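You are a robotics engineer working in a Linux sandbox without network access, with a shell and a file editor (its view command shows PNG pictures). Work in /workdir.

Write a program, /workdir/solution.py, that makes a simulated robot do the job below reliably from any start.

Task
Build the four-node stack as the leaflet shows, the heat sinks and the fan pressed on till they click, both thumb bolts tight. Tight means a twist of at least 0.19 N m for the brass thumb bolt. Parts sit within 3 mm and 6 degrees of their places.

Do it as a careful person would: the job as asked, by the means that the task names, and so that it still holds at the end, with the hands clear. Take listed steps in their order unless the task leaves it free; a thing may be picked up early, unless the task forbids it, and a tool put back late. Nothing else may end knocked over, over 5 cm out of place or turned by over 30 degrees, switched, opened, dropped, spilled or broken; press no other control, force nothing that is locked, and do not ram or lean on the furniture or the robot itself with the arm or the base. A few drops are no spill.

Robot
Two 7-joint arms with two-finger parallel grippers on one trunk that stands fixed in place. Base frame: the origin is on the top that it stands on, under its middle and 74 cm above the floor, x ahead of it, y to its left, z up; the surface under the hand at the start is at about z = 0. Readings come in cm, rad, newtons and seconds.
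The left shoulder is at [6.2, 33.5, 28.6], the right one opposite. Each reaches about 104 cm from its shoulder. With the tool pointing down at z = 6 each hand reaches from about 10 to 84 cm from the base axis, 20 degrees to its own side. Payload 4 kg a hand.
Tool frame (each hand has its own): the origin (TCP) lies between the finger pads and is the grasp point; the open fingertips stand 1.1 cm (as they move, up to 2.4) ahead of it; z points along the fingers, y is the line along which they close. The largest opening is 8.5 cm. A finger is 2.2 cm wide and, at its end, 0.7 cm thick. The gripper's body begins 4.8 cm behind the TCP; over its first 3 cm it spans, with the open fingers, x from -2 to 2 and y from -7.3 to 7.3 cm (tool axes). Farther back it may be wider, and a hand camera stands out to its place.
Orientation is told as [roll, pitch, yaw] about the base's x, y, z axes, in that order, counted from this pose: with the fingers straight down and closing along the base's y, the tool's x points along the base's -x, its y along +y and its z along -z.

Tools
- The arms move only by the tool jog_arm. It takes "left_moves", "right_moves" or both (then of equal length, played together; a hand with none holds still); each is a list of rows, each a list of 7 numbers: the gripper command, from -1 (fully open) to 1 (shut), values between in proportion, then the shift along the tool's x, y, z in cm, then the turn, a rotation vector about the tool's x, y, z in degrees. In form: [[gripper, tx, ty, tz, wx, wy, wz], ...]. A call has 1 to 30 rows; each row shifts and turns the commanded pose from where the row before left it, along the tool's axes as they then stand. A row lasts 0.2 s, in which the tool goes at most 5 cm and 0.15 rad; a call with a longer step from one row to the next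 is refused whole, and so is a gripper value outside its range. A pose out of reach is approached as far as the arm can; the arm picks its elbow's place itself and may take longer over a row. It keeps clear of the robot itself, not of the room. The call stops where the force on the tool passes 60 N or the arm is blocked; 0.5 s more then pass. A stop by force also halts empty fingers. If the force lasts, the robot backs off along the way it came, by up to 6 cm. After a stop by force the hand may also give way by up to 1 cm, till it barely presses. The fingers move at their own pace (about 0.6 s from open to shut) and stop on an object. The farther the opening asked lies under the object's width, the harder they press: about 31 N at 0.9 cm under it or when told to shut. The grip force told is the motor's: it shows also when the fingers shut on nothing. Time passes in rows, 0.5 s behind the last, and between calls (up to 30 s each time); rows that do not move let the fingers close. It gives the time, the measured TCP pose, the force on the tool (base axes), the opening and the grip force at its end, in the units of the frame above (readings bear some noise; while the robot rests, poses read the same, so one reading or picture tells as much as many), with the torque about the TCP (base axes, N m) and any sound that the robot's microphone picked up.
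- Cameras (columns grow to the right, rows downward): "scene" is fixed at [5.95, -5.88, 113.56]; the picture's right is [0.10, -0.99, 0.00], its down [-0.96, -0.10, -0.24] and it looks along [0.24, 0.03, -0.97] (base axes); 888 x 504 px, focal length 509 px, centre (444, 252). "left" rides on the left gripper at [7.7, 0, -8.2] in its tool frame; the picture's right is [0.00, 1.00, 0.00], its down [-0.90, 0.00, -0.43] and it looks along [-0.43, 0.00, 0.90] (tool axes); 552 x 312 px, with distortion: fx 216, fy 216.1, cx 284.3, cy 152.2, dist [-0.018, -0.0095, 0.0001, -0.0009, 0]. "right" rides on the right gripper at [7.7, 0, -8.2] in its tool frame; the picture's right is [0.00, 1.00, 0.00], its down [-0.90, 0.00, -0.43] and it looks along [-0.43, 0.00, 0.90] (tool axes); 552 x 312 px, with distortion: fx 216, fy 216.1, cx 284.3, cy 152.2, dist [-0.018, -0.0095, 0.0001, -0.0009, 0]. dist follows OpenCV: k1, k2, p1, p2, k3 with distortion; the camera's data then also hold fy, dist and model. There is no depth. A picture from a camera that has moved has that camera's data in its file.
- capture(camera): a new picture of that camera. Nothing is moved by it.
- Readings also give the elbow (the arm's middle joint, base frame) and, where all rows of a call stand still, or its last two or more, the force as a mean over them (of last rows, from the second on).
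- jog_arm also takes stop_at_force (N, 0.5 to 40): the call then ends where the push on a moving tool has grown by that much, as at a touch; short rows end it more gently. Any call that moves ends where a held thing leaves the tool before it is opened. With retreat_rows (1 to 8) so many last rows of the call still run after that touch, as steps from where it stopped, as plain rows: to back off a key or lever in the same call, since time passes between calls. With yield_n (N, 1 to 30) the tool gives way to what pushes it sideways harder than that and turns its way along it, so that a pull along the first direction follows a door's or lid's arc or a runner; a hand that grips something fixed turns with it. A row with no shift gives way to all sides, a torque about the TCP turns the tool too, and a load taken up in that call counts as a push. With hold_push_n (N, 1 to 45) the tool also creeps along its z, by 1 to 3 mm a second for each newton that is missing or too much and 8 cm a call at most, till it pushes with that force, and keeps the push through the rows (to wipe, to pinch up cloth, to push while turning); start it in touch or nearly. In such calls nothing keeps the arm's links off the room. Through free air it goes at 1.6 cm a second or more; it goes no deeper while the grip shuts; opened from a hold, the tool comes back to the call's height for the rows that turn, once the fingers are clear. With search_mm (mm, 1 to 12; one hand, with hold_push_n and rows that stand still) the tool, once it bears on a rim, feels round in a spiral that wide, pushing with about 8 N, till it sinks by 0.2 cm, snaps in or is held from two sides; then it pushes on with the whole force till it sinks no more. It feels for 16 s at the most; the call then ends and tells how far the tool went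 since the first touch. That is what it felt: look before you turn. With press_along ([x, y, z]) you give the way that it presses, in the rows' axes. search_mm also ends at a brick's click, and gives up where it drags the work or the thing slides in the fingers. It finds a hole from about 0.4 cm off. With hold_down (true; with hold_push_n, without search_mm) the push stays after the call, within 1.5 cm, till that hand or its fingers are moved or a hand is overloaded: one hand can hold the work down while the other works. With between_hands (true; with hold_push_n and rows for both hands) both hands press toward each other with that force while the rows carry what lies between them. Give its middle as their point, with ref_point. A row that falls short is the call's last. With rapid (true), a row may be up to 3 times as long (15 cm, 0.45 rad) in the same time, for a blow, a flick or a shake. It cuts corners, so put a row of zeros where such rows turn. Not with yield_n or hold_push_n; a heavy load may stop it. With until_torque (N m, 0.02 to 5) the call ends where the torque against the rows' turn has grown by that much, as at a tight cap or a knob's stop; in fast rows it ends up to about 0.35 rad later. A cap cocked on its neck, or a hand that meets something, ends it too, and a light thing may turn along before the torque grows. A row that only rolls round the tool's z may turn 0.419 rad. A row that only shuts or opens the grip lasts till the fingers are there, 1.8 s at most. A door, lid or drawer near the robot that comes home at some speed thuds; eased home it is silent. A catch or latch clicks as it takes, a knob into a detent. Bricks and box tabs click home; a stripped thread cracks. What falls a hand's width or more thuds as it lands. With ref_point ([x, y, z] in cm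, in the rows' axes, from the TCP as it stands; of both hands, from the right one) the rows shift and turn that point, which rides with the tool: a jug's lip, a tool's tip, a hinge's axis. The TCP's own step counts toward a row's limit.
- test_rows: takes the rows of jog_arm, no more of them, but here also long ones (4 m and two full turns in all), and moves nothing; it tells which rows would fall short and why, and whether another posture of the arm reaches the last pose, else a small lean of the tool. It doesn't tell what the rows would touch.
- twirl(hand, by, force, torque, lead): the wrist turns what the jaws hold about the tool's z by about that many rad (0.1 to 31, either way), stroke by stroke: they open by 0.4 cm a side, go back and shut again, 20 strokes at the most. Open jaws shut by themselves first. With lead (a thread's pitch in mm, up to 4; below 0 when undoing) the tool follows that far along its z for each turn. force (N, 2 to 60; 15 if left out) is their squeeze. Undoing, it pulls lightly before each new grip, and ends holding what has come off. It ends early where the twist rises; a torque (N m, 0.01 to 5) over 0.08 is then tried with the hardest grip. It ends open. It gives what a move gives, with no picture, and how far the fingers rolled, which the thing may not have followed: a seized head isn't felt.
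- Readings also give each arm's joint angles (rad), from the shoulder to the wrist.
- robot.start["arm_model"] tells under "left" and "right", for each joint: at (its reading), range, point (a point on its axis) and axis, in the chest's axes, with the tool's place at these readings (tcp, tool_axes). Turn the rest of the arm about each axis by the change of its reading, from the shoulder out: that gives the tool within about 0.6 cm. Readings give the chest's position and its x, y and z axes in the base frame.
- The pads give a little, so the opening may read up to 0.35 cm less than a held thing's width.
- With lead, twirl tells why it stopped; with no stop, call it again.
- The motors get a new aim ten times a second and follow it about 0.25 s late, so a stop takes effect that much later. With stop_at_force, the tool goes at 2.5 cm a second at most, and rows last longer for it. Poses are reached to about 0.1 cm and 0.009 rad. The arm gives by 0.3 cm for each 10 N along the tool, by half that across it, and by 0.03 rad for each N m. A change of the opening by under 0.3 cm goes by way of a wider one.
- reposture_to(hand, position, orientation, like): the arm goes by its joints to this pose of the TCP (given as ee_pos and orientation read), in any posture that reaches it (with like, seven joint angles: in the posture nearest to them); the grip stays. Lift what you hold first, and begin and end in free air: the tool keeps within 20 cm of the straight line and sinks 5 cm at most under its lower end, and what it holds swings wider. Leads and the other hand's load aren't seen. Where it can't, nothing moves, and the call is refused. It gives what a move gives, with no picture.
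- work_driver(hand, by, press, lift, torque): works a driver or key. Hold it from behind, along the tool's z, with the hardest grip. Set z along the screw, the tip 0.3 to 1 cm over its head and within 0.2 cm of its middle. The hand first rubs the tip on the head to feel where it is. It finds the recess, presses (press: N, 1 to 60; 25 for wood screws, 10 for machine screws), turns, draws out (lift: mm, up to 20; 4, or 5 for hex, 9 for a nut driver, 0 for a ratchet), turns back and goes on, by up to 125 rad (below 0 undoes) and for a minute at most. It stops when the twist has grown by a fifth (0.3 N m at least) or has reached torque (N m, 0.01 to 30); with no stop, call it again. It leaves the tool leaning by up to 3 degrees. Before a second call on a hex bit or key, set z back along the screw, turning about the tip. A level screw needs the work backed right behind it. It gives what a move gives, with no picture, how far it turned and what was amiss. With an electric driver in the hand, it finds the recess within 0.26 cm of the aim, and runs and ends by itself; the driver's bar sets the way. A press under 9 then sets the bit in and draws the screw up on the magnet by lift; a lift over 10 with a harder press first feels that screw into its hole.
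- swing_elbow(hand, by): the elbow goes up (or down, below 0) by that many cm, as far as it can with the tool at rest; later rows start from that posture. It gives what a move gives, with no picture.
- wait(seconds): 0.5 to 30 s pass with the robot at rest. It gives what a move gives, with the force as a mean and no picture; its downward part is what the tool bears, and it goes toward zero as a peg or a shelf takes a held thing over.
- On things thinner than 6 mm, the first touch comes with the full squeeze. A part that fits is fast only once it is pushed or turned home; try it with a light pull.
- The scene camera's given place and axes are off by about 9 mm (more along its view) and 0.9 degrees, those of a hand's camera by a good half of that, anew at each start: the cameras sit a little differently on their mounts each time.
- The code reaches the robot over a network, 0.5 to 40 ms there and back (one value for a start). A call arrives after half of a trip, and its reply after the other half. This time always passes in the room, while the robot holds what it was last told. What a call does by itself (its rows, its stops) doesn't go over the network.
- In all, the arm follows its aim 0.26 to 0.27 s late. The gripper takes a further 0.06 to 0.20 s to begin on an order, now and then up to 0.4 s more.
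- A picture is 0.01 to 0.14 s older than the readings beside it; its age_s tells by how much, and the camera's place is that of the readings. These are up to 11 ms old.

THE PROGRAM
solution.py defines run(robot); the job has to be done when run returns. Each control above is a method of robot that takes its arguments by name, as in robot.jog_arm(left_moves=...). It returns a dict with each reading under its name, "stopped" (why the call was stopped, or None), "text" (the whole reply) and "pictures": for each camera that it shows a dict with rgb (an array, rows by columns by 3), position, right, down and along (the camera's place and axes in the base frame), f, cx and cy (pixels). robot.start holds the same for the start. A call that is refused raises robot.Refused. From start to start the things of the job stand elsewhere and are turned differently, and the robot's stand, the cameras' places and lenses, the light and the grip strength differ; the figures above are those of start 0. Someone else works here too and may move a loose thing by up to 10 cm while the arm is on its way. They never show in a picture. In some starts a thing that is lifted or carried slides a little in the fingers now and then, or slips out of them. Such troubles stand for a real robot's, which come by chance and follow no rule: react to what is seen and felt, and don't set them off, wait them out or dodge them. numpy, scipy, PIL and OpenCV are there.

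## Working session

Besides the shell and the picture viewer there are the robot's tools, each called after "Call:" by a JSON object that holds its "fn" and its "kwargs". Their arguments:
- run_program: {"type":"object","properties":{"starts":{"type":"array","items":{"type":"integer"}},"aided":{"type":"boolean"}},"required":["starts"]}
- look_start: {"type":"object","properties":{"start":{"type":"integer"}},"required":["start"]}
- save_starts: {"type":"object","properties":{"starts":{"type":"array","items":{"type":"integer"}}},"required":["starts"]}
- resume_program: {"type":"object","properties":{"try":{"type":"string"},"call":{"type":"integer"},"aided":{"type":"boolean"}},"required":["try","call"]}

Start 0 reads:
time_s: 0.0
left_ee_pos: [54.31, 1.39, 29.42]
left_orientation: [0.0, 0.0, 0.0]
left_ft_force: [0.5, -0.2, 1.1]
left_ft_torque: [0.05, -0.01, 0.02]
left_opening: 8.52
left_finger_force: 0.0
left_joint angles: [0.45, 0.696, -0.298, 0.92, 0.19, 1.548, 2.456]
left_elbow: [30.25, 21.67, 60.95]
right_ee_pos: [31.36, -33.64, 29.52]
right_orientation: [0.0, 0.0, 0.0]
right_ft_force: [0.4, 0.3, 0.9]
right_ft_torque: [-0.03, 0.02, -0.01]
right_opening: 8.54
right_finger_force: 0.1
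right_joint angles: [-1.766, -0.525, -1.087, 1.974, -0.464, 1.447, -2.339]
right_elbow: [9.31, -11.55, 64.81]
chest position: [-0.0, 0.0, 28.58]
chest axes: [[1.0, 0.0, 0.0], [0.0, 1.0, 0.0], [0.0, 0.0, 1.0]]
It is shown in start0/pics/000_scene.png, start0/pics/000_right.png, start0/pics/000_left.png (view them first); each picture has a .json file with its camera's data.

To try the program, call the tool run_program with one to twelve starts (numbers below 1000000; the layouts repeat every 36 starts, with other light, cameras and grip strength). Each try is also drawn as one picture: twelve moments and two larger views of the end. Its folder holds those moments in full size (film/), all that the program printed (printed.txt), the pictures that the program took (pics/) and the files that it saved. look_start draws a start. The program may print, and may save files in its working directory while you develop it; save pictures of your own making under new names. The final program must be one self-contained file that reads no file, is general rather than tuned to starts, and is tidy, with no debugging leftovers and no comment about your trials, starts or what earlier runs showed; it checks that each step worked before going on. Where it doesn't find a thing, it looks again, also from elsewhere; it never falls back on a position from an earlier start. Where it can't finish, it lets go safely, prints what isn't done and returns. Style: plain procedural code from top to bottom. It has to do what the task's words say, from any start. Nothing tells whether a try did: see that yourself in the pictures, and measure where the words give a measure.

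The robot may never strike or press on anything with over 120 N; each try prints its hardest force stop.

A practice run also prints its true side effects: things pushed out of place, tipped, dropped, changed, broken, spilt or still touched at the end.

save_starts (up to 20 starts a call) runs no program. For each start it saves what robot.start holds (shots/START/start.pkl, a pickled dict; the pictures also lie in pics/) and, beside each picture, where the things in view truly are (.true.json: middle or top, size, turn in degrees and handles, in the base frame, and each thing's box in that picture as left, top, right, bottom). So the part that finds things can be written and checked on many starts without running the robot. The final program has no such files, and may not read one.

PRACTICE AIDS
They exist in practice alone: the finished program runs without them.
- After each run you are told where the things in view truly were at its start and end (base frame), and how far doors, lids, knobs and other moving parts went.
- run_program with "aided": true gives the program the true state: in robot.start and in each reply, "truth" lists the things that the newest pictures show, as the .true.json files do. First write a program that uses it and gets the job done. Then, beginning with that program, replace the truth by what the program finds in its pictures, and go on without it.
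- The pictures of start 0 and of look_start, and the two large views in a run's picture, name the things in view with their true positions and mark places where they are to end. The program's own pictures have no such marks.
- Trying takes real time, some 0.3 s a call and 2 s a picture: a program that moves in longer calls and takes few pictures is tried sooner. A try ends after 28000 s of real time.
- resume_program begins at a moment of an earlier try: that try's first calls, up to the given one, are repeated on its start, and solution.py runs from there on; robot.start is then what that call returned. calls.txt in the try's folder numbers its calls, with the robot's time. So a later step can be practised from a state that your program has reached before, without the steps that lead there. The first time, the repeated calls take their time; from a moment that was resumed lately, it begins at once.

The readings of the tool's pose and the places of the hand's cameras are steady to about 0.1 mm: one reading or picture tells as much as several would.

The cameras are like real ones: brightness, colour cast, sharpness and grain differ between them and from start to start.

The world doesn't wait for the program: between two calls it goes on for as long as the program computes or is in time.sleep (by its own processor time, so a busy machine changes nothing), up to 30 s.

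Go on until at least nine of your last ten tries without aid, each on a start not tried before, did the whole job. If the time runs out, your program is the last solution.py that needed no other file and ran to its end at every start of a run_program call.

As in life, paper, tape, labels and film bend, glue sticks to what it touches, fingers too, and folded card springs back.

```bash
cd /workdir && ls -laR . | head -50 && cat start0/pics/*.json && nproc && free -g && python3 -c "import cv2, scipy, numpy; print(cv2.__version__, scipy.__version__, numpy.__version__)"
```

```text
.:
total 16
drwxr-xr-x  4 agent agent 4096 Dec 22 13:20 .
drwxr-xr-x 22 root  root  4096 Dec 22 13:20 ..
drwxr-xr-x  2 agent agent 4096 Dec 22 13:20 pics
drwxr-xr-x  3 agent agent 4096 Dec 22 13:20 start0

./pics:
total 8
drwxr-xr-x 2 agent agent 4096 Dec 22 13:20 .
drwxr-xr-x 4 agent agent 4096 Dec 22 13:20 ..

./start0:
total 12
drwxr-xr-x 3 agent agent 4096 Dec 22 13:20 .
drwxr-xr-x 4 agent agent 4096 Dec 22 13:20 ..
drwxr-xr-x 2 agent agent 4096 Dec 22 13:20 pics

./start0/pics:
total 1128
drwxr-xr-x 2 agent agent   4096 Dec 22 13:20 .
drwxr-xr-x 3 agent agent   4096 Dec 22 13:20 ..
-rw-r--r-- 1 agent agent    270 Jan  1  1970 000_left.json
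-rw-r--r-- 1 agent agent 258880 Jan  1  1970 000_left.png
-rw-r--r-- 1 agent agent    270 Jan  1  1970 000_right.json
-rw-r--r-- 1 agent agent 240773 Jan  1  1970 000_right.png
-rw-r--r-- 1 agent agent    194 Jan  1  1970 000_scene.json
-rw-r--r-- 1 agent agent 629877 Jan  1  1970 000_scene.png
{"position": [46.63, 1.39, 37.55], "right": [0.0016, 1.0, 0.0005], "down": [0.9025, -0.0016, 0.4307], "along": [0.4307, -0.0002, -0.9025], "f": 216.0, "cx": 284.3, "cy": 152.2, "fy": 216.1, "dist": [-0.018, -0.0095, 0.0001, -0.0009, 0], "model": "radial", "age_s": 0.05}{"position": [23.72, -33.56, 37.6], "right": [0.0014, 1.0, 0.001], "down": [0.9028, -0.0016, 0.4301], "along": [0.4301, 0.0003, -0.9028], "f": 216.0, "cx": 284.3, "cy": 152.2, "fy": 216.1, "dist": [-0.018, -0.0095, 0.0001, -0.0009, 0], "model": "radial", "age_s": 0.039}{"position": [5.95, -5.88, 113.56], "right": [0.1043, -0.9945, 0.0], "down": [-0.965, -0.1012, -0.2421], "along": [0.2407, 0.0253, -0.9703], "f": 508.9, "cx": 444.0, "cy": 252.0, "age_s": 0.047}2
               total        used        free      shared  buff/cache   available
Mem:               3           0           3           0           0           3
Swap:              0           0           0
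4.12.0 1.16.1 2.3.5
```

View /workdir/start0/pics/000_scene.png

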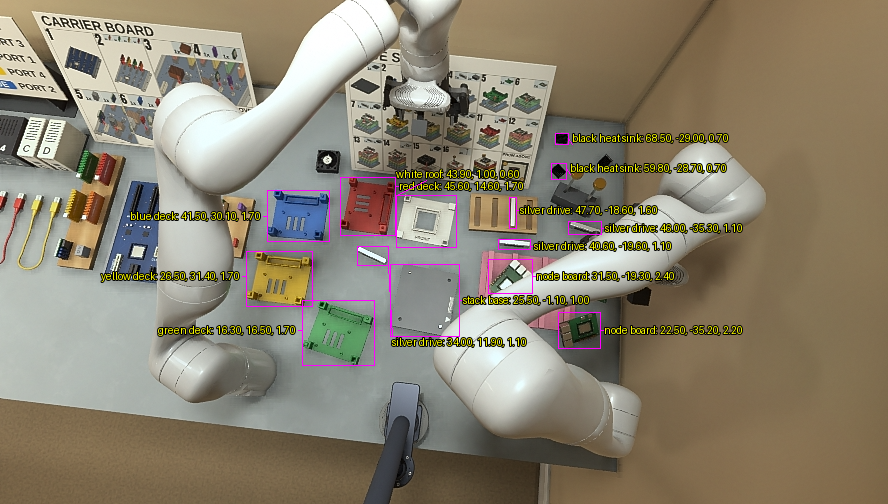

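View /workdir/start0/pics/000_left.png

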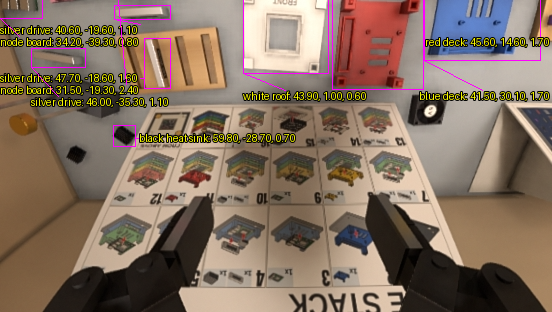

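View /workdir/start0/pics/000_right.png

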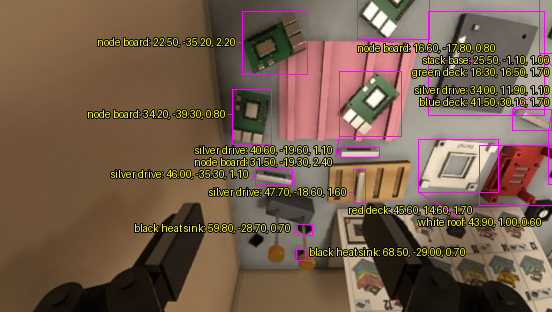

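Call:
{"fn": "save_starts", "kwargs": {"starts": [0,1,2,3,4,5,6,7,8,9,10,11,12,13,14,15,16,17]}}

```text
shots/0: start.pkl, pics/000_scene.true.json, pics/000_right.true.json, pics/000_left.true.json
shots/1: start.pkl, pics/000_scene.true.json, pics/000_right.true.json, pics/000_left.true.json
shots/2: start.pkl, pics/000_scene.true.json, pics/000_right.true.json, pics/000_left.true.json
shots/3: start.pkl, pics/000_scene.true.json, pics/000_right.true.json, pics/000_left.true.json
shots/4: start.pkl, pics/000_scene.true.json, pics/000_right.true.json, pics/000_left.true.json
shots/5: start.pkl, pics/000_scene.true.json, pics/000_right.true.json, pics/000_left.true.json
shots/6: start.pkl, pics/000_scene.true.json, pics/000_right.true.json, pics/000_left.true.json
shots/7: start.pkl, pics/000_scene.true.json, pics/000_right.true.json, pics/000_left.true.json
shots/8: start.pkl, pics/000_scene.true.json, pics/000_right.true.json, pics/000_left.true.json
shots/9: start.pkl, pics/000_scene.true.json, pics/000_right.true.json, pics/000_left.true.json
shots/10: start.pkl, pics/000_scene.true.json, pics/000_right.true.json, pics/000_left.true.json
shots/11: start.pkl, pics/000_scene.true.json, pics/000_right.true.json, pics/000_left.true.json
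shots/12: start.pkl, pics/000_scene.true.json, pics/000_right.true.json, pics/000_left.true.json
shots/13: start.pkl, pics/000_scene.true.json, pics/000_right.true.json, pics/000_left.true.json
shots/14: start.pkl, pics/000_scene.true.json, pics/000_right.true.json, pics/000_left.true.json
shots/15: start.pkl, pics/000_scene.true.json, pics/000_right.true.json, pics/000_left.true.json
shots/16: start.pkl, pics/000_scene.true.json, pics/000_right.true.json, pics/000_left.true.json
shots/17: start.pkl, pics/000_scene.true.json, pics/000_right.true.json, pics/000_left.true.json
```

Call:
{"fn": "look_start", "kwargs": {"start": 1}}

```text
time_s: 0.0
left_ee_pos: [45.78, 4.35, 37.91]
left_orientation: [0.0, 0.0, 0.002]
left_ft_force: [0.0, 0.5, -0.9]
left_ft_torque: [0.0, 0.0, 0.02]
left_opening: 8.54
left_finger_force: 0.1
left_joint angles: [0.529, 0.442, -0.168, 1.066, 0.072, 1.639, 2.466]
left_elbow: [21.74, 24.48, 66.77]
right_ee_pos: [42.88, -33.37, 30.37]
right_orientation: [0.0, 0.0, 0.002]
right_ft_force: [0.4, 0.1, 0.7]
right_ft_torque: [0.02, 0.01, 0.02]
right_opening: 8.52
right_finger_force: 0.0
right_joint angles: [0.66, 0.187, 0.813, 1.716, -0.141, 1.3, -2.955]
right_elbow: [13.05, -28.7, 70.08]
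chest position: [0.01, -0.0, 28.6]
chest axes: [[1.0, 0.0004, 0.0], [-0.0004, 1.0, 0.0], [0.0, 0.0, 1.0]]
pictures: runs/002_start1/pics/000_scene.png, runs/002_start1/pics/000_right.png, runs/002_start1/pics/000_left.png
```

```bash
cd /workdir && ls -R shots/0 runs; cat shots/0/pics/000_scene.true.json; echo; cat shots/0/pics/000_right.true.json; echo; cat shots/0/pics/000_left.true.json; python3 -c "
import pickle
s=pickle.load(open('shots/0/start.pkl','rb'))
for k,v in s.items():
    if k!='pictures': print(k, repr(v))
for k,v in s['pictures'].items():
    print(k,{a:(b if a!='rgb' else b.shape) for a,b in v.items()})
"
```

```text
runs:
002_start1

runs/002_start1:
pics

runs/002_start1/pics:
000_left.json
000_left.png
000_right.json
000_right.png
000_scene.json
000_scene.png

shots/0:
pics
start.pkl

shots/0/pics:
000_left.json
000_left.png
000_left.true.json
000_right.json
000_right.png
000_right.true.json
000_scene.json
000_scene.png
000_scene.true.json
{"time_s": 0.0, "things": [{"name": "stack base", "centre": [25.5, -1.1, 1.0], "size": [14.0, 12.8, 2.0], "yaw": -4.0, "tilt": 0, "foot_top_z": [0.0, 2.1], "box": [390, 264, 459, 336]}, {"name": "blue deck", "centre": [41.5, 30.1, 1.7], "size": [12.0, 10.4, 3.4], "yaw": -88.0, "tilt": 0, "foot_top_z": [0.0, 3.5], "box": [267, 190, 329, 241]}, {"name": "node board", "centre": [16.6, -17.8, 0.8], "size": [8.6, 5.6, 1.7], "yaw": -35.0, "tilt": 0, "foot_top_z": [0.0, 1.7]}, {"name": "silver drive", "centre": [34.0, 11.9, 1.1], "size": [7.0, 1.1, 2.2], "yaw": 71.0, "tilt": 0, "foot_top_z": [0.0, 2.2], "box": [357, 246, 388, 265]}, {"name": "green deck", "centre": [16.3, 16.5, 1.7], "size": [12.0, 10.4, 3.4], "yaw": -101.0, "tilt": 0, "foot_top_z": [0.0, 3.5], "box": [302, 300, 374, 365]}, {"name": "node board", "centre":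 [22.5, -35.2, 2.2], "size": [8.6, 5.6, 1.7], "yaw": 114.0, "tilt": 31, "foot_top_z": [0.0, 4.3], "box": [558, 312, 600, 348]}, {"name": "silver drive", "centre": [40.6, -19.6, 1.1], "size": [7.0, 1.1, 2.2], "yaw": -90.0, "tilt": 0, "foot_top_z": [0.0, 2.2], "box": [498, 239, 530, 249]}, {"name": "yellow deck", "centre": [26.5, 31.4, 1.7], "size": [12.0, 10.4, 3.4], "yaw": -90.0, "tilt": 0, "foot_top_z": [0.0, 3.5], "box": [246, 251, 312, 306]}, {"name": "node board", "centre": [34.2, -39.3, 0.8], "size": [8.6, 5.6, 1.7], "yaw": -12.0, "tilt": 0, "foot_top_z": [0.0, 1.7]}, {"name": "silver drive", "centre": [47.7, -18.6, 1.6], "size": [7.0, 1.1, 2.2], "yaw": 3.0, "tilt": 0, "foot_top_z": [0.5, 2.7], "box": [509, 197, 516, 228]}, {"name": "red deck", "centre": [45.6, 14.6, 1.7], "size": [12.0, 10.4, 3.4], "yaw": 179.0, "tilt": 0, "foot_top_z": [0.0, 3.5], "box": [340, 177, 395, 235]}, {"name": "node board", "centre": [31.5, -19.3, 2.4], "size": [8.6, 5.6, 1.7], "yaw": -37.0, "tilt": 0, "foot_top_z": [1.6, 3.3], "box": [488, 259, 532, 293]}, {"name": "silver drive", "centre": [46.0, -35.3, 1.1], "size": [7.0, 1.1, 2.2], "yaw": -102.0, "tilt": 0, "foot_top_z": [0.0, 2.2], "box": [568, 221, 601, 234]}, {"name": "white roof", "centre": [43.9, 1.0, 0.6], "size": [12.0, 10.4, 1.1], "yaw": -94.0, "tilt": 0, "foot_top_z": [0.0, 1.1], "box": [396, 195, 456, 247]}, {"name": "black heat sink", "centre": [59.8, -28.7, 0.7], "size": [2.8, 2.2, 1.3], "yaw": 47.0, "tilt": 0, "foot_top_z": [0.0, 1.3], "box": [551, 163, 566, 179]}, {"name": "black heat sink", "centre": [68.5, -29.0, 0.7], "size": [2.8, 2.2, 1.3], "yaw": -88.0, "tilt": 0, "foot_top_z": [0.0, 1.3], "box": [555, 133, 568, 144]}]}
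{"time_s": 0.0, "things": [{"name": "stack base", "centre": [25.5, -1.1, 1.0], "size": [14.0, 12.8, 2.0], "yaw": -4.0, "tilt": 0, "foot_top_z": [0.0, 2.1], "box": [428, 11, 544, 115]}, {"name": "blue deck", "centre": [41.5, 30.1, 1.7], "size": [12.0, 10.4, 3.4], "yaw": -88.0, "tilt": 0, "foot_top_z": [0.0, 3.5], "box": [548, 130, 584, 184]}, {"name": "node board", "centre": [16.6, -17.8, 0.8], "size": [8.6, 5.6, 1.7], "yaw": -35.0, "tilt": 0, "foot_top_z": [0.0, 1.7], "box": [357, -33, 429, 39]}, {"name": "silver drive", "centre": [34.0, 11.9, 1.1], "size": [7.0, 1.1, 2.2], "yaw": 71.0, "tilt": 0, "foot_top_z": [0.0, 2.2], "box": [512, 109, 551, 130]}, {"name": "green deck", "centre": [16.3, 16.5, 1.7], "size": [12.0, 10.4, 3.4], "yaw": -101.0, "tilt": 0, "foot_top_z": [0.0, 3.5], "box": [539, -17, 578, 53]}, {"name": "node board", "centre": [22.5, -35.2, 2.2], "size": [8.6, 5.6, 1.7], "yaw": 114.0, "tilt": 31, "foot_top_z": [0.0, 4.3], "box": [242, 11, 307, 74]}, {"name": "silver drive", "centre": [40.6, -19.6, 1.1], "size": [7.0, 1.1, 2.2], "yaw": -90.0, "tilt": 0, "foot_top_z": [0.0, 2.2], "box": [339, 147, 379, 157]}, {"name": "yellow deck", "centre": [26.5, 31.4, 1.7], "size": [12.0, 10.4, 3.4], "yaw": -90.0, "tilt": 0, "foot_top_z": [0.0, 3.5]}, {"name": "node board", "centre": [34.2, -39.3, 0.8], "size": [8.6, 5.6, 1.7], "yaw": -12.0, "tilt": 0, "foot_top_z": [0.0, 1.7], "box": [232, 89, 271, 144]}, {"name": "silver drive", "centre": [47.7, -18.6, 1.6], "size": [7.0, 1.1, 2.2], "yaw": 3.0, "tilt": 0, "foot_top_z": [0.5, 2.7], "box": [353, 169, 365, 203]}, {"name": "red deck", "centre": [45.6, 14.6, 1.7], "size": [12.0, 10.4, 3.4], "yaw": 179.0, "tilt": 0, "foot_top_z": [0.0, 3.5], "box": [479, 145, 561, 205]}, {"name": "node board", "centre": [31.5, -19.3, 2.4], "size":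 [8.6, 5.6, 1.7], "yaw": -37.0, "tilt": 0, "foot_top_z": [1.6, 3.3], "box": [339, 71, 401, 136]}, {"name": "silver drive", "centre": [46.0, -35.3, 1.1], "size": [7.0, 1.1, 2.2], "yaw": -102.0, "tilt": 0, "foot_top_z": [0.0, 2.2], "box": [255, 169, 292, 185]}, {"name": "white roof", "centre": [43.9, 1.0, 0.6], "size": [12.0, 10.4, 1.1], "yaw": -94.0, "tilt": 0, "foot_top_z": [0.0, 1.1], "box": [418, 139, 498, 192]}, {"name": "black heat sink", "centre": [59.8, -28.7, 0.7], "size": [2.8, 2.2, 1.3], "yaw": 47.0, "tilt": 0, "foot_top_z": [0.0, 1.3], "box": [297, 224, 312, 235]}, {"name": "black heat sink", "centre": [68.5, -29.0, 0.7], "size": [2.8, 2.2, 1.3], "yaw": -88.0, "tilt": 0, "foot_top_z": [0.0, 1.3], "box": [296, 249, 305, 260]}]}
{"time_s": 0.0, "things": [{"name": "stack base", "centre": [25.5, -1.1, 1.0], "size": [14.0, 12.8, 2.0], "yaw": -4.0, "tilt": 0, "foot_top_z": [0.0, 2.1]}, {"name": "blue deck", "centre": [41.5, 30.1, 1.7], "size": [12.0, 10.4, 3.4], "yaw": -88.0, "tilt": 0, "foot_top_z": [0.0, 3.5], "box": [424, -31, 540, 60]}, {"name": "node board", "centre": [16.6, -17.8, 0.8], "size": [8.6, 5.6, 1.7], "yaw": -35.0, "tilt": 0, "foot_top_z": [0.0, 1.7]}, {"name": "silver drive", "centre": [34.0, 11.9, 1.1], "size": [7.0, 1.1, 2.2], "yaw": 71.0, "tilt": 0, "foot_top_z": [0.0, 2.2]}, {"name": "green deck", "centre": [16.3, 16.5, 1.7], "size": [12.0, 10.4, 3.4], "yaw": -101.0, "tilt": 0, "foot_top_z": [0.0, 3.5]}, {"name": "node board", "centre": [22.5, -35.2, 2.2], "size": [8.6, 5.6, 1.7], "yaw": 114.0, "tilt": 31, "foot_top_z": [0.0, 4.3]}, {"name": "silver drive", "centre": [40.6, -19.6, 1.1], "size": [7.0, 1.1, 2.2], "yaw": -90.0, "tilt": 0, "foot_top_z": [0.0, 2.2], "box": [114, 5, 170, 19]}, {"name": "yellow deck", "centre": [26.5, 31.4, 1.7], "size":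 [12.0, 10.4, 3.4], "yaw": -90.0, "tilt": 0, "foot_top_z": [0.0, 3.5]}, {"name": "node board", "centre": [34.2, -39.3, 0.8], "size": [8.6, 5.6, 1.7], "yaw": -12.0, "tilt": 0, "foot_top_z": [0.0, 1.7], "box": [-3, -21, 42, 18]}, {"name": "silver drive", "centre": [47.7, -18.6, 1.6], "size": [7.0, 1.1, 2.2], "yaw": 3.0, "tilt": 0, "foot_top_z": [0.5, 2.7], "box": [144, 38, 170, 88]}, {"name": "red deck", "centre": [45.6, 14.6, 1.7], "size": [12.0, 10.4, 3.4], "yaw": 179.0, "tilt": 0, "foot_top_z": [0.0, 3.5], "box": [332, -4, 423, 89]}, {"name": "node board", "centre": [31.5, -19.3, 2.4], "size": [8.6, 5.6, 1.7], "yaw": -37.0, "tilt": 0, "foot_top_z": [1.6, 3.3], "box": [116, -31, 137, -20]}, {"name": "silver drive", "centre": [46.0, -35.3, 1.1], "size": [7.0, 1.1, 2.2], "yaw": -102.0, "tilt": 0, "foot_top_z": [0.0, 2.2], "box": [31, 48, 85, 67]}, {"name": "white roof", "centre": [43.9, 1.0, 0.6], "size": [12.0, 10.4, 1.1], "yaw": -94.0, "tilt": 0, "foot_top_z": [0.0, 1.1], "box": [243, -10, 328, 73]}, {"name": "black heat sink", "centre": [59.8, -28.7, 0.7], "size": [2.8, 2.2, 1.3], "yaw": 47.0, "tilt": 0, "foot_top_z": [0.0, 1.3], "box": [113, 125, 135, 146]}, {"name": "black heat sink", "centre": [68.5, -29.0, 0.7], "size": [2.8, 2.2, 1.3], "yaw": -88.0, "tilt": 0, "foot_top_z": [0.0, 1.3]}]}stopped None
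text 'time_s: 0.0\nleft_ee_pos: [54.31, 1.39, 29.42]\nleft_orientation: [0.0, 0.0, 0.0]\nleft_ft_force: [0.5, -0.2, 1.1]\nleft_ft_torque: [0.05, -0.01, 0.02]\nleft_opening: 8.52\nleft_finger_force: 0.0\nleft_joint angles: [0.45, 0.696, -0.298, 0.92, 0.19, 1.548, 2.456]\nleft_elbow: [30.25, 21.67, 60.95]\nright_ee_pos: [31.36, -33.64, 29.52]\nright_orientation: [0.0, 0.0, 0.0]\nright_ft_force: [0.4, 0.3, 0.9]\nright_ft_torque: [-0.03, 0.02, -0.01]\nright_opening: 8.54\nright_finger_force: 0.1\nright_joint angles: [-1.766, -0.525, -1.087, 1.974, -0.464, 1.447, -2.339]\nright_elbow: [9.31, -11.55, 64.81]\nchest position: [-0.0, 0.0, 28.58]\nchest axes: [[1.0, 0.0, 0.0], [0.0, 1.0, 0.0], [0.0, 0.0, 1.0]]'
time_s 0.0
left_ee_pos [54.31, 1.39, 29.42]
left_orientation [0.0, 0.0, 0.0]
left_ft_force [0.5, -0.2, 1.1]
left_ft_torque [0.05, -0.01, 0.02]
left_opening 8.52
left_finger_force 0.0
left_joint angles [0.45, 0.696, -0.298, 0.92, 0.19, 1.548, 2.456]
left_elbow [30.25, 21.67, 60.95]
right_ee_pos [31.36, -33.64, 29.52]
right_orientation [0.0, 0.0, 0.0]
right_ft_force [0.4, 0.3, 0.9]
right_ft_torque [-0.03, 0.02, -0.01]
right_opening 8.54
right_finger_force 0.1
right_joint angles [-1.766, -0.525, -1.087, 1.974, -0.464, 1.447, -2.339]
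right_elbow [9.31, -11.55, 64.81]
chest position [-0.0, 0.0, 28.58]
chest axes [[1.0, 0.0, 0.0], [0.0, 1.0, 0.0], [0.0, 0.0, 1.0]]
arm_model {'left': {'at': [0.45047, 0.69708, -0.29863, 0.91944, 0.18989, 1.54776, 2.45498], 'range': [[-3.05433, 3.05433], [-2.19911, 2.19911], [-3.05433, 3.05433], [0.03491, 2.53073], [-3.05433, 3.05433], [-2.04204, 2.04204], [-3.05433, 3.05433]], 'point': [[6.0, 33.0, -12.83], [6.23, 33.48, 0.0], [18.67, 28.18, 16.13], [30.43, 21.81, 32.39], [46.15, 8.12, 32.03], [54.33, 1.39, 31.78], [54.32, 1.37, 15.04]], 'axis': [[0.0, 0.0, -1.0], [0.4353, 0.9003, 0.0], [0.5779, -0.2795, 0.7667], [0.6192, 0.7622, -0.1889], [0.7732, -0.6338, -0.023], [0.6339, 0.7734, -0.0001], [-0.0001, -0.0001, -1.0]], 'slides': [False, False, False, False, False, False, False], 'tcp': [54.32, 1.37, 0.83], 'tool_axes': [[-1.0, 0.0001, 0.0001], [0.0001, 1.0, -0.0001], [-0.0001, -0.0001, -1.0]]}, 'right': {'at': [-1.7668, -0.52622, -1.08804, 1.97414, -0.46461, 1.44618, -2.33804], 'range': [[-3.05433, 3.05433], [-2.19911, 2.19911], [-3.05433, 3.05433], [0.03491, 2.53073], [-3.05433, 3.05433], [-2.04204, 2.04204], [-3.05433, 3.05433]], 'point': [[6.0, -33.0, -12.83], [5.47, -32.9, 0.0], [6.9, -22.41, 18.2], [9.35, -11.62, 36.1], [24.09, -26.09, 33.22], [31.4, -33.64, 31.89], [31.4, -33.62, 15.15]], 'axis': [[0.0, 0.0, 1.0], [0.9809, -0.1947, 0.0], [-0.0978, -0.4926, -0.8647], [0.6045, 0.6608, -0.4448], [-0.6888, 0.7141, 0.1249], [0.7198, 0.6942, -0.0003], [0.0006, -0.0003, 1.0]], 'slides': [False, False, False, False, False, False, False], 'tcp': [31.39, -33.62, 0.94], 'tool_axes': [[-1.0, -0.0001, 0.0006], [-0.0001, 1.0, 0.0003], [-0.0006, 0.0003, -1.0]]}}
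scene {'position': array([  5.95,  -5.88, 113.56]), 'right': array([ 0.1043, -0.9945,  0.    ]), 'down': array([-0.965 , -0.1012, -0.2421]), 'along': array([ 0.2407,  0.0253, -0.9703]), 'f': 508.9, 'cx': 444.0, 'cy': 252.0, 'age_s': 0.047, 'rgb': (504, 888, 3)}
right {'position': array([ 23.72, -33.56,  37.6 ]), 'right': array([0.0014, 1.    , 0.001 ]), 'down': array([ 0.9028, -0.0016,  0.4301]), 'along': array([ 4.301e-01,  3.000e-04, -9.028e-01]), 'f': 216.0, 'cx': 284.3, 'cy': 152.2, 'fy': 216.1, 'dist': array([-0.018 , -0.0095,  0.0001, -0.0009,  0.    ]), 'model': 'radial', 'age_s': 0.039, 'rgb': (312, 552, 3)}
left {'position': array([46.63,  1.39, 37.55]), 'right': array([1.6e-03, 1.0e+00, 5.0e-04]), 'down': array([ 0.9025, -0.0016,  0.4307]), 'along': array([ 4.307e-01, -2.000e-04, -9.025e-01]), 'f': 216.0, 'cx': 284.3, 'cy': 152.2, 'fy': 216.1, 'dist': array([-0.018 , -0.0095,  0.0001, -0.0009,  0.    ]), 'model': 'radial', 'age_s': 0.05, 'rgb': (312, 552, 3)}
```

View /workdir/runs/002_start1/pics/000_scene.png

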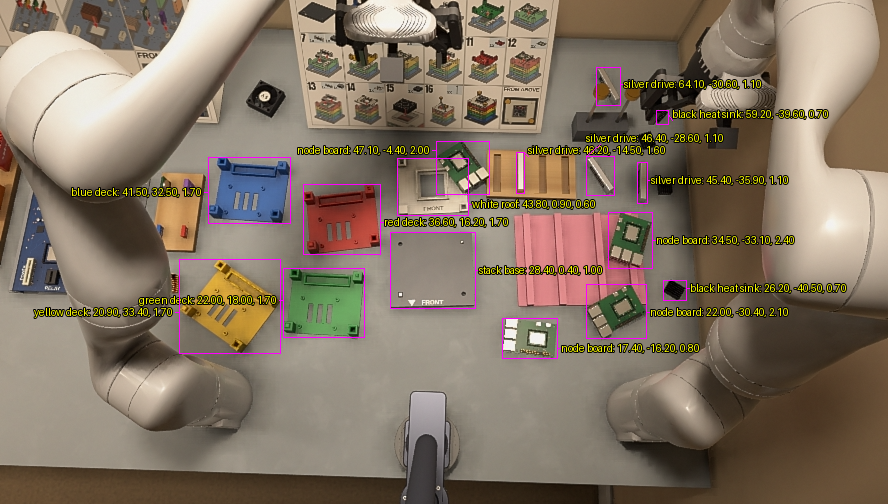

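Call:
{"fn": "save_starts", "kwargs": {"starts": [18,19,20,21,22,23,24,25,26,27,28,29,30,31,32,33,34,35]}}

```text
shots/18: start.pkl, pics/000_scene.true.json, pics/000_right.true.json, pics/000_left.true.json
shots/19: start.pkl, pics/000_scene.true.json, pics/000_right.true.json, pics/000_left.true.json
shots/20: start.pkl, pics/000_scene.true.json, pics/000_right.true.json, pics/000_left.true.json
shots/21: start.pkl, pics/000_scene.true.json, pics/000_right.true.json, pics/000_left.true.json
shots/22: start.pkl, pics/000_scene.true.json, pics/000_right.true.json, pics/000_left.true.json
shots/23: start.pkl, pics/000_scene.true.json, pics/000_right.true.json, pics/000_left.true.json
shots/24: start.pkl, pics/000_scene.true.json, pics/000_right.true.json, pics/000_left.true.json
shots/25: start.pkl, pics/000_scene.true.json, pics/000_right.true.json, pics/000_left.true.json
shots/26: start.pkl, pics/000_scene.true.json, pics/000_right.true.json, pics/000_left.true.json
shots/27: start.pkl, pics/000_scene.true.json, pics/000_right.true.json, pics/000_left.true.json
shots/28: start.pkl, pics/000_scene.true.json, pics/000_right.true.json, pics/000_left.true.json
shots/29: start.pkl, pics/000_scene.true.json, pics/000_right.true.json, pics/000_left.true.json
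shots/30: start.pkl, pics/000_scene.true.json, pics/000_right.true.json, pics/000_left.true.json
shots/31: start.pkl, pics/000_scene.true.json, pics/000_right.true.json, pics/000_left.true.json
shots/32: start.pkl, pics/000_scene.true.json, pics/000_right.true.json, pics/000_left.true.json
shots/33: start.pkl, pics/000_scene.true.json, pics/000_right.true.json, pics/000_left.true.json
shots/34: start.pkl, pics/000_scene.true.json, pics/000_right.true.json, pics/000_left.true.json
shots/35: start.pkl, pics/000_scene.true.json, pics/000_right.true.json, pics/000_left.true.json
```

```bash
cd /workdir && mkdir -p dev viz && cat > dev/summ.py <<'E'
import json,pickle,numpy as np
for s in range(36):
    T={}
    for c in ['scene','left','right']:
        for t in json.load(open(f'shots/{s}/pics/000_{c}.true.json'))['things']:
            T[(t['name'],tuple(t['centre']))]=t
    st=pickle.load(open(f'shots/{s}/start.pkl','rb'))
    sc=st['pictures']['scene']
    print('START',s,'cam',sc['position'],sc['along'],sc['f'],sc['rgb'].shape,'L',st['left_ee_pos'],'R',st['right_ee_pos'],st['chest position'], st['arm_model']['left']['point'][0], st['pictures']['left']['f'], st['pictures']['left']['rgb'].shape)
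    if s<6:
      for k in sorted(T):
        t=T[k]; print('   ',t['name'],t['centre'],t['size'],t['yaw'],t['tilt'],t['foot_top_z'],[ (a,b) for a,b in t.items() if a not in('name','centre','size','yaw','tilt','foot_top_z','box')])
E
python3 dev/summ.py
python3 -c "
from PIL import Image
for k in range(6):
    M=Image.new('RGB',(888*2,504*3))
    for i in range(6):
        M.paste(Image.open(f'shots/{k*6+i}/pics/000_scene.png'),((i%2)*888,(i//2)*504))
    M.save(f'viz/m{k}.jpg',quality=90)
"
```

```text
START 0 cam [  5.95  -5.88 113.56] [ 0.2407  0.0253 -0.9703] 508.9 (504, 888, 3) L [54.31, 1.39, 29.42] R [31.36, -33.64, 29.52] [-0.0, 0.0, 28.58] [6.0, 33.0, -12.83] 216.0 (312, 552, 3)
    black heat sink [59.8, -28.7, 0.7] [2.8, 2.2, 1.3] 47.0 0 [0.0, 1.3] []
    black heat sink [68.5, -29.0, 0.7] [2.8, 2.2, 1.3] -88.0 0 [0.0, 1.3] []
    blue deck [41.5, 30.1, 1.7] [12.0, 10.4, 3.4] -88.0 0 [0.0, 3.5] []
    green deck [16.3, 16.5, 1.7] [12.0, 10.4, 3.4] -101.0 0 [0.0, 3.5] []
    node board [16.6, -17.8, 0.8] [8.6, 5.6, 1.7] -35.0 0 [0.0, 1.7] []
    node board [22.5, -35.2, 2.2] [8.6, 5.6, 1.7] 114.0 31 [0.0, 4.3] []
    node board [31.5, -19.3, 2.4] [8.6, 5.6, 1.7] -37.0 0 [1.6, 3.3] []
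    node board [34.2, -39.3, 0.8] [8.6, 5.6, 1.7] -12.0 0 [0.0, 1.7] []
    red deck [45.6, 14.6, 1.7] [12.0, 10.4, 3.4] 179.0 0 [0.0, 3.5] []
    silver drive [34.0, 11.9, 1.1] [7.0, 1.1, 2.2] 71.0 0 [0.0, 2.2] []
    silver drive [40.6, -19.6, 1.1] [7.0, 1.1, 2.2] -90.0 0 [0.0, 2.2] []
    silver drive [46.0, -35.3, 1.1] [7.0, 1.1, 2.2] -102.0 0 [0.0, 2.2] []
    silver drive [47.7, -18.6, 1.6] [7.0, 1.1, 2.2] 3.0 0 [0.5, 2.7] []
    stack base [25.5, -1.1, 1.0] [14.0, 12.8, 2.0] -4.0 0 [0.0, 2.1] []
    white roof [43.9, 1.0, 0.6] [12.0, 10.4, 1.1] -94.0 0 [0.0, 1.1] []
    yellow deck [26.5, 31.4, 1.7] [12.0, 10.4, 3.4] -90.0 0 [0.0, 3.5] []
START 1 cam [  0.22  -2.71 110.31] [ 0.2654  0.0062 -0.9641] 668.9 (504, 888, 3) L [45.78, 4.35, 37.91] R [42.88, -33.37, 30.37] [0.01, -0.0, 28.6] [6.0, 33.0, -12.83] 216.0 (312, 552, 3)
    black heat sink [26.2, -40.5, 0.7] [2.8, 2.2, 1.3] 59.0 0 [0.0, 1.3] []
    black heat sink [59.2, -39.6, 0.7] [2.8, 2.2, 1.3] -131.0 0 [0.0, 1.3] []
    blue deck [41.5, 32.5, 1.7] [12.0, 10.4, 3.4] -92.0 0 [0.0, 3.5] []
    green deck [22.0, 18.0, 1.7] [12.0, 10.4, 3.4] -91.0 0 [0.0, 3.5] []
    node board [17.4, -16.2, 0.8] [8.6, 5.6, 1.7] 85.0 0 [0.0, 1.7] []
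    node board [22.0, -30.4, 2.1] [8.6, 5.6, 1.7] 120.0 16 [0.0, 4.1] []
    node board [34.5, -33.1, 2.4] [8.6, 5.6, 1.7] 163.0 0 [1.6, 3.3] []
    node board [47.1, -4.4, 2.0] [8.6, 5.6, 1.7] -145.0 2 [1.1, 3.0] []
    red deck [36.6, 16.2, 1.7] [12.0, 10.4, 3.4] -81.0 0 [0.0, 3.5] []
    silver drive [45.4, -35.9, 1.1] [7.0, 1.1, 2.2] 177.0 0 [0.0, 2.2] []
    silver drive [46.2, -14.5, 1.6] [7.0, 1.1, 2.2] 0.0 0 [0.5, 2.7] []
    silver drive [46.4, -28.6, 1.1] [7.0, 1.1, 2.2] 31.0 0 [0.0, 2.2] []
    silver drive [64.1, -30.6, 1.1] [7.0, 1.1, 2.2] -155.0 0 [0.0, 2.2] []
    stack base [28.4, 0.4, 1.0] [14.0, 12.8, 2.0] -87.0 0 [0.0, 2.1] []
    white roof [43.8, 0.9, 0.6] [12.0, 10.4, 1.1] -85.0 0 [0.0, 1.1] []
    yellow deck [20.9, 33.4, 1.7] [12.0, 10.4, 3.4] -122.0 0 [0.0, 3.5] []
START 2 cam [-17.33 -76.79 144.94] [ 0.317   0.2205 -0.9224] 598.8 (504, 888, 3) L [45.83, -3.83, 39.14] R [6.73, -68.0, 35.88] [-0.01, 0.02, 28.59] [6.0, 33.0, -12.83] 216.0 (312, 552, 3)
    black heat sink [26.8, -86.0, 0.7] [2.8, 2.2, 1.3] 36.0 0 [0.0, 1.3] []
    black heat sink [41.0, -79.0, 0.7] [2.8, 2.2, 1.3] -146.0 0 [0.0, 1.3] []
    blue deck [34.5, -12.2, 1.7] [12.0, 10.4, 3.4] -90.0 0 [0.0, 3.5] []
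    green deck [23.6, -28.7, 1.7] [12.0, 10.4, 3.4] -89.0 0 [0.0, 3.5] []
    node board [18.1, -64.4, 2.4] [8.6, 5.6, 1.7] -89.0 0 [1.6, 3.3] []
    node board [19.5, -81.5, 1.8] [8.6, 5.6, 1.7] 87.0 13 [0.0, 3.7] []
    node board [30.9, -61.9, 2.4] [8.6, 5.6, 1.7] 77.0 0 [1.6, 3.3] []
    node board [37.4, -79.2, 2.3] [8.6, 5.6, 1.7] 136.0 4 [1.3, 3.3] []
    red deck [38.0, -30.5, 1.7] [12.0, 10.4, 3.4] -89.0 0 [0.0, 3.5] []
    silver drive [32.5, -48.0, 1.1] [7.0, 1.1, 2.2] 91.0 0 [0.0, 2.2] []
    silver drive [36.4, -87.2, 1.1] [7.0, 1.1, 2.2] -3.0 0 [0.0, 2.2] []
    silver drive [41.3, -64.1, 1.6] [7.0, 1.1, 2.2] -176.0 0 [0.5, 2.7] []
    silver drive [64.7, -76.5, 1.1] [7.0, 1.1, 2.2] -124.0 0 [0.0, 2.2] []
    stack base [20.9, -45.0, 1.0] [14.0, 12.8, 2.0] -104.0 0 [0.0, 2.1] []
    white roof [40.1, -46.2, 0.6] [12.0, 10.4, 1.1] -93.0 0 [0.0, 1.1] []
    yellow deck [7.2, -13.3, 1.7] [12.0, 10.4, 3.4] -28.0 0 [0.0, 3.5] []
START 3 cam [ -7.69   3.77 109.15] [ 0.2898 -0.0429 -0.9561] 549.8 (504, 888, 3) L [45.94, -2.05, 39.15] R [27.34, -36.92, 31.52] [-0.0, 0.01, 28.58] [6.0, 33.0, -12.83] 216.0 (312, 552, 3)
    black heat sink [35.7, -38.5, 0.7] [2.8, 2.2, 1.3] 123.0 0 [0.0, 1.3] []
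    black heat sink [44.4, -35.3, 0.7] [2.8, 2.2, 1.3] -98.0 0 [0.0, 1.3] []
    blue deck [49.5, 31.4, 1.7] [12.0, 10.4, 3.4] 1.0 0 [0.0, 3.5] []
    green deck [14.3, 14.5, 1.7] [12.0, 10.4, 3.4] 28.0 0 [0.0, 3.5] []
    node board [15.6, -23.4, 0.8] [8.6, 5.6, 1.7] -14.0 0 [0.0, 1.7] []
    node board [26.4, -17.6, 2.4] [8.6, 5.6, 1.7] 104.0 0 [1.6, 3.3] []
    node board [35.8, -21.6, 2.4] [8.6, 5.6, 1.7] -104.0 0 [1.6, 3.3] []
    node board [43.9, -40.8, 0.8] [8.6, 5.6, 1.7] 9.0 0 [0.0, 1.7] []
    red deck [44.0, 16.5, 1.7] [12.0, 10.4, 3.4] -94.0 0 [0.0, 3.5] []
    silver drive [46.0, -23.2, 1.6] [7.0, 1.1, 2.2] 0.0 0 [0.5, 2.7] []
    silver drive [46.6, -30.8, 1.1] [7.0, 1.1, 2.2] -167.0 0 [0.0, 2.2] []
    silver drive [52.0, -19.2, 1.1] [7.0, 1.1, 2.2] -89.0 0 [0.0, 2.2] []
    silver drive [66.1, -30.7, 1.1] [7.0, 1.1, 2.2] -8.0 0 [0.0, 2.2] []
    stack base [27.7, -3.3, 1.0] [14.0, 12.8, 2.0] -84.0 0 [0.0, 2.1] []
    white roof [45.0, -0.1, 0.6] [12.0, 10.4, 1.1] -14.0 0 [0.0, 1.1] []
    yellow deck [22.5, 34.4, 1.7] [12.0, 10.4, 3.4] -89.0 0 [0.0, 3.5] []
START 4 cam [  4.52  17.87 102.59] [ 0.2948 -0.2385 -0.9253] 490.9 (504, 888, 3) L [54.27, 2.85, 30.75] R [33.23, -31.78, 33.76] [-0.0, 0.02, 28.57] [6.0, 33.0, -12.83] 216.0 (312, 552, 3)
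    black heat sink [33.2, -39.3, 0.7] [2.8, 2.2, 1.3] -71.0 0 [0.0, 1.3] []
    black heat sink [43.9, -34.8, 0.7] [2.8, 2.2, 1.3] -121.0 0 [0.0, 1.3] []
    blue deck [42.4, 32.8, 1.7] [12.0, 10.4, 3.4] 98.0 0 [0.0, 3.5] []
    green deck [27.3, 16.3, 1.7] [12.0, 10.4, 3.4] -173.0 0 [0.0, 3.5] []
    node board [15.0, 1.6, 0.8] [8.6, 5.6, 1.7] -4.0 0 [0.0, 1.7] []
    node board [15.8, -24.0, 0.8] [8.6, 5.6, 1.7] -74.0 0 [0.0, 1.7] []
    node board [19.5, -36.5, 0.8] [8.6, 5.6, 1.7] -41.0 0 [0.0, 1.7] []
    node board [42.1, -38.6, 1.6] [8.6, 5.6, 1.7] 4.0 17 [0.0, 3.2] []
    red deck [44.2, 17.2, 1.7] [12.0, 10.4, 3.4] -84.0 0 [0.0, 3.5] []
    silver drive [44.4, -27.3, 1.1] [7.0, 1.1, 2.2] -34.0 0 [0.0, 2.2] []
    silver drive [46.0, -9.1, 1.6] [7.0, 1.1, 2.2] -4.0 0 [0.5, 2.7] []
    silver drive [52.6, -19.5, 1.1] [7.0, 1.1, 2.2] 89.0 0 [0.0, 2.2] []
    silver drive [64.9, -28.3, 1.1] [7.0, 1.1, 2.2] 36.0 0 [0.0, 2.2] []
    stack base [27.9, 0.9, 1.0] [14.0, 12.8, 2.0] -86.0 0 [0.0, 2.1] []
    white roof [42.5, 2.1, 0.6] [12.0, 10.4, 1.1] 98.0 0 [0.0, 1.1] []
    yellow deck [26.0, 31.2, 1.7] [12.0, 10.4, 3.4] 18.0 0 [0.0, 3.5] []
START 5 cam [-16.15 109.86  51.46] [ 0.3986 -0.857  -0.3265] 692.4 (504, 888, 3) L [53.91, 6.73, 34.04] R [36.68, -27.73, 34.87] [-0.0, 0.0, 28.6] [6.0, 33.0, -12.83] 216.0 (312, 552, 3)
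    black heat sink [30.6, -39.5, 0.7] [2.8, 2.2, 1.3] 135.0 0 [0.0, 1.3] []
    black heat sink [46.8, -41.2, 0.7] [2.8, 2.2, 1.3] 167.0 0 [0.0, 1.3] []
    blue deck [43.0, 31.3, 1.7] [12.0, 10.4, 3.4] -88.0 0 [0.0, 3.5] []
    green deck [26.1, 17.2, 1.7] [12.0, 10.4, 3.4] -101.0 0 [0.0, 3.5] []
    node board [15.9, -18.7, 0.8] [8.6, 5.6, 1.7] 70.0 0 [0.0, 1.7] []
    node board [20.5, -38.0, 0.8] [8.6, 5.6, 1.7] 153.0 0 [0.0, 1.7] []
    node board [28.2, -25.6, 2.2] [8.6, 5.6, 1.7] -179.0 17 [0.6, 3.9] []
    node board [39.8, 3.0, 1.7] [8.6, 5.6, 1.7] -146.0 12 [0.0, 3.5] []
    red deck [40.6, 16.7, 1.7] [12.0, 10.4, 3.4] -87.0 0 [0.0, 3.5] []
    silver drive [46.2, -22.5, 1.6] [7.0, 1.1, 2.2] 0.0 0 [0.5, 2.7] []
    silver drive [46.2, -18.5, 1.6] [7.0, 1.1, 2.2] 0.0 0 [0.5, 2.7] []
    silver drive [46.2, -14.5, 1.6] [7.0, 1.1, 2.2] 0.0 0 [0.5, 2.7] []
    silver drive [46.2, -10.5, 1.6] [7.0, 1.1, 2.2] 0.0 0 [0.5, 2.7] []
    stack base [23.6, -0.9, 1.0] [14.0, 12.8, 2.0] 45.0 0 [0.0, 2.1] []
    white roof [44.9, -0.4, 0.6] [12.0, 10.4, 1.1] -99.0 0 [0.0, 1.1] []
    yellow deck [25.7, 31.8, 1.7] [12.0, 10.4, 3.4] -91.0 0 [0.0, 3.5] []
START 6 cam [  9.57   6.62 109.92] [ 0.2446 -0.1273 -0.9612] 468.8 (504, 888, 3) L [54.33, -0.79, 28.39] R [47.06, -41.42, 35.88] [-0.0, 0.0, 28.58] [6.0, 33.0, -12.83] 216.0 (312, 552, 3)
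START 7 cam [  2.33  11.61 113.76] [ 0.2819 -0.1805 -0.9423] 505.8 (504, 888, 3) L [53.68, 8.36, 34.6] R [41.04, -35.6, 38.04] [0.0, -0.01, 28.57] [6.0, 33.0, -12.83] 216.0 (312, 552, 3)
START 8 cam [ -4.15  -4.52 110.11] [ 0.3119  0.0152 -0.95  ] 473.8 (504, 888, 3) L [53.95, 6.46, 30.89] R [38.09, -25.7, 38.01] [0.01, -0.0, 28.59] [6.0, 33.0, -12.83] 216.0 (312, 552, 3)
START 9 cam [-12.14  26.71  90.65] [ 0.405  -0.3772 -0.8329] 487.3 (504, 888, 3) L [45.82, -3.99, 39.15] R [35.39, -49.83, 29.35] [0.02, -0.02, 28.57] [6.0, 33.0, -12.83] 216.0 (312, 552, 3)
START 10 cam [ 2.2  23.72 91.06] [ 0.2662 -0.4764 -0.838 ] 444.2 (504, 888, 3) L [54.09, -5.18, 31.93] R [45.2, -49.83, 31.61] [0.01, 0.0, 28.57] [6.0, 33.0, -12.83] 216.0 (312, 552, 3)
START 11 cam [  4.29   7.5  107.39] [ 0.216  -0.0735 -0.9736] 509.7 (504, 888, 3) L [54.32, 1.39, 33.5] R [30.0, -34.86, 29.87] [-0.01, -0.01, 28.58] [6.0, 33.0, -12.83] 216.0 (312, 552, 3)
START 12 cam [ 2.53 40.99 95.41] [ 0.2502 -0.5371 -0.8055] 487.4 (504, 888, 3) L [54.34, -1.61, 29.81] R [36.76, -49.61, 32.56] [0.01, 0.01, 28.59] [6.0, 33.0, -12.83] 216.0 (312, 552, 3)
START 13 cam [  5.27 -11.15 113.73] [ 0.2504  0.006  -0.9681] 540.7 (504, 888, 3) L [45.93, -2.17, 37.51] R [26.76, -37.35, 34.85] [-0.01, -0.0, 28.58] [6.0, 33.0, -12.83] 216.0 (312, 552, 3)
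START 14 cam [-16.7   19.52  87.63] [ 0.4127 -0.4823 -0.7727] 485.1 (504, 888, 3) L [45.22, -8.36, 28.22] R [40.19, -52.22, 33.5] [-0.01, 0.02, 28.57] [6.0, 33.0, -12.83] 216.0 (312, 552, 3)
START 15 cam [ -6.39 -62.88 109.46] [ 0.2583  0.1305 -0.9572] 497.1 (504, 888, 3) L [45.46, -7.01, 37.99] R [38.27, -49.64, 38.36] [0.0, -0.01, 28.59] [6.0, 33.0, -12.83] 216.0 (312, 552, 3)
START 16 cam [ -0.74  -4.38 108.85] [ 0.34   -0.0676 -0.938 ] 497.9 (504, 888, 3) L [53.96, -6.32, 30.81] R [41.85, -46.69, 37.61] [0.0, -0.0, 28.57] [6.0, 33.0, -12.83] 216.0 (312, 552, 3)
START 17 cam [  1.89   6.63 111.65] [ 0.2734 -0.2759 -0.9215] 439.5 (504, 888, 3) L [54.04, -5.9, 28.8] R [43.27, -57.03, 33.29] [-0.01, -0.02, 28.59] [6.0, 33.0, -12.83] 216.0 (312, 552, 3)
START 18 cam [  0.84   1.81 113.28] [ 0.213  -0.2485 -0.9449] 552.9 (504, 888, 3) L [45.89, -2.87, 39.16] R [47.18, -49.18, 33.01] [0.01, 0.0, 28.58] [6.0, 33.0, -12.83] 216.0 (312, 552, 3)
START 19 cam [  0.65 -73.32 105.56] [ 0.2793  0.2707 -0.9212] 487.7 (504, 888, 3) L [45.19, -8.57, 30.15] R [42.39, -46.2, 33.41] [0.0, -0.01, 28.57] [6.0, 33.0, -12.83] 216.0 (312, 552, 3)
START 20 cam [-40.91  76.75  98.2 ] [ 0.5519 -0.5216 -0.6506] 692.4 (504, 888, 3) L [54.32, 1.33, 32.89] R [43.23, -32.96, 28.48] [0.01, 0.01, 28.57] [6.0, 33.0, -12.83] 216.0 (312, 552, 3)
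START 21 cam [-30.47  45.59  35.65] [ 0.5982 -0.7463 -0.2917] 667.2 (504, 888, 3) L [53.79, -7.69, 31.01] R [40.04, -48.26, 33.1] [-0.01, 0.01, 28.58] [6.0, 33.0, -12.83] 216.0 (312, 552, 3)
START 22 cam [  7.51   9.16 107.55] [ 0.1388 -0.3375 -0.931 ] 470.6 (504, 888, 3) L [45.85, -3.23, 39.15] R [43.89, -46.63, 32.11] [0.01, -0.0, 28.58] [6.0, 33.0, -12.83] 216.0 (312, 552, 3)
START 23 cam [  6.84  -2.85 115.84] [ 0.1329 -0.0835 -0.9876] 479.8 (504, 888, 3) L [45.97, 0.56, 38.09] R [31.75, -33.29, 33.08] [-0.02, -0.01, 28.59] [6.0, 33.0, -12.83] 216.0 (312, 552, 3)
START 24 cam [  2.58   4.64 103.28] [ 0.3195 -0.2038 -0.9254] 456.0 (504, 888, 3) L [54.35, -0.81, 31.96] R [42.73, -45.88, 39.12] [-0.0, 0.0, 28.59] [6.0, 33.0, -12.83] 216.0 (312, 552, 3)
START 25 cam [  9.19  -9.18 110.49] [ 0.1948 -0.0812 -0.9775] 558.6 (504, 888, 3) L [45.94, -2.36, 36.59] R [34.36, -51.44, 39.17] [-0.0, 0.0, 28.59] [6.0, 33.0, -12.83] 216.0 (312, 552, 3)
START 26 cam [ -4.04  -7.66 110.12] [ 0.281  -0.0192 -0.9595] 555.8 (504, 888, 3) L [45.86, -3.38, 38.41] R [34.97, -41.61, 37.86] [0.0, 0.01, 28.59] [6.0, 33.0, -12.83] 216.0 (312, 552, 3)
START 27 cam [  1.46   3.09 111.87] [ 0.3192 -0.1407 -0.9372] 488.3 (504, 888, 3) L [45.98, -0.3, 38.67] R [43.0, -45.64, 36.3] [0.01, -0.01, 28.57] [6.0, 33.0, -12.83] 216.0 (312, 552, 3)
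START 28 cam [ 8.130e+00 -2.000e-02  1.116e+02] [ 0.2505 -0.1686 -0.9533] 443.5 (504, 888, 3) L [54.04, -5.55, 29.47] R [42.39, -46.19, 33.03] [0.01, -0.01, 28.58] [6.0, 33.0, -12.83] 216.0 (312, 552, 3)
START 29 cam [-75.95 240.63  77.02] [ 0.417  -0.8833 -0.214 ] 692.4 (504, 888, 3) L [45.76, -4.68, 39.14] R [32.04, -32.96, 39.09] [0.0, -0.0, 28.57] [6.0, 33.0, -12.83] 216.0 (312, 552, 3)
START 30 cam [ -3.58  -5.41 109.37] [ 0.3424 -0.0429 -0.9386] 475.1 (504, 888, 3) L [54.34, -1.11, 29.83] R [41.11, -35.54, 31.72] [0.01, -0.0, 28.59] [6.0, 33.0, -12.83] 216.0 (312, 552, 3)
START 31 cam [  0.45  -2.45 104.26] [ 0.3348 -0.0148 -0.9422] 571.5 (504, 888, 3) L [54.26, 2.78, 33.69] R [39.95, -36.84, 37.06] [0.01, -0.01, 28.57] [6.0, 33.0, -12.83] 216.0 (312, 552, 3)
START 32 cam [-71.92 249.44  85.17] [ 0.3713 -0.893  -0.2543] 692.4 (504, 888, 3) L [53.67, -8.46, 30.19] R [21.65, -30.75, 33.62] [-0.01, -0.0, 28.6] [6.0, 33.0, -12.83] 216.0 (312, 552, 3)
START 33 cam [ -2.96 -55.27 107.86] [ 0.3539  0.0933 -0.9306] 548.2 (504, 888, 3) L [45.91, -2.69, 39.14] R [40.42, -43.55, 36.56] [0.02, 0.01, 28.57] [6.0, 33.0, -12.83] 216.0 (312, 552, 3)
START 34 cam [  1.6   -6.21 111.78] [ 0.2949 -0.1145 -0.9486] 511.7 (504, 888, 3) L [45.91, -2.82, 36.52] R [37.68, -56.57, 33.6] [-0.0, -0.0, 28.58] [6.0, 33.0, -12.83] 216.0 (312, 552, 3)
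START 35 cam [-20.97  53.65  52.67] [ 0.4588 -0.7416 -0.4895] 569.2 (504, 888, 3) L [45.29, -8.14, 32.92] R [42.37, -43.88, 30.24] [-0.01, -0.0, 28.59] [6.0, 33.0, -12.83] 216.0 (312, 552, 3)
```

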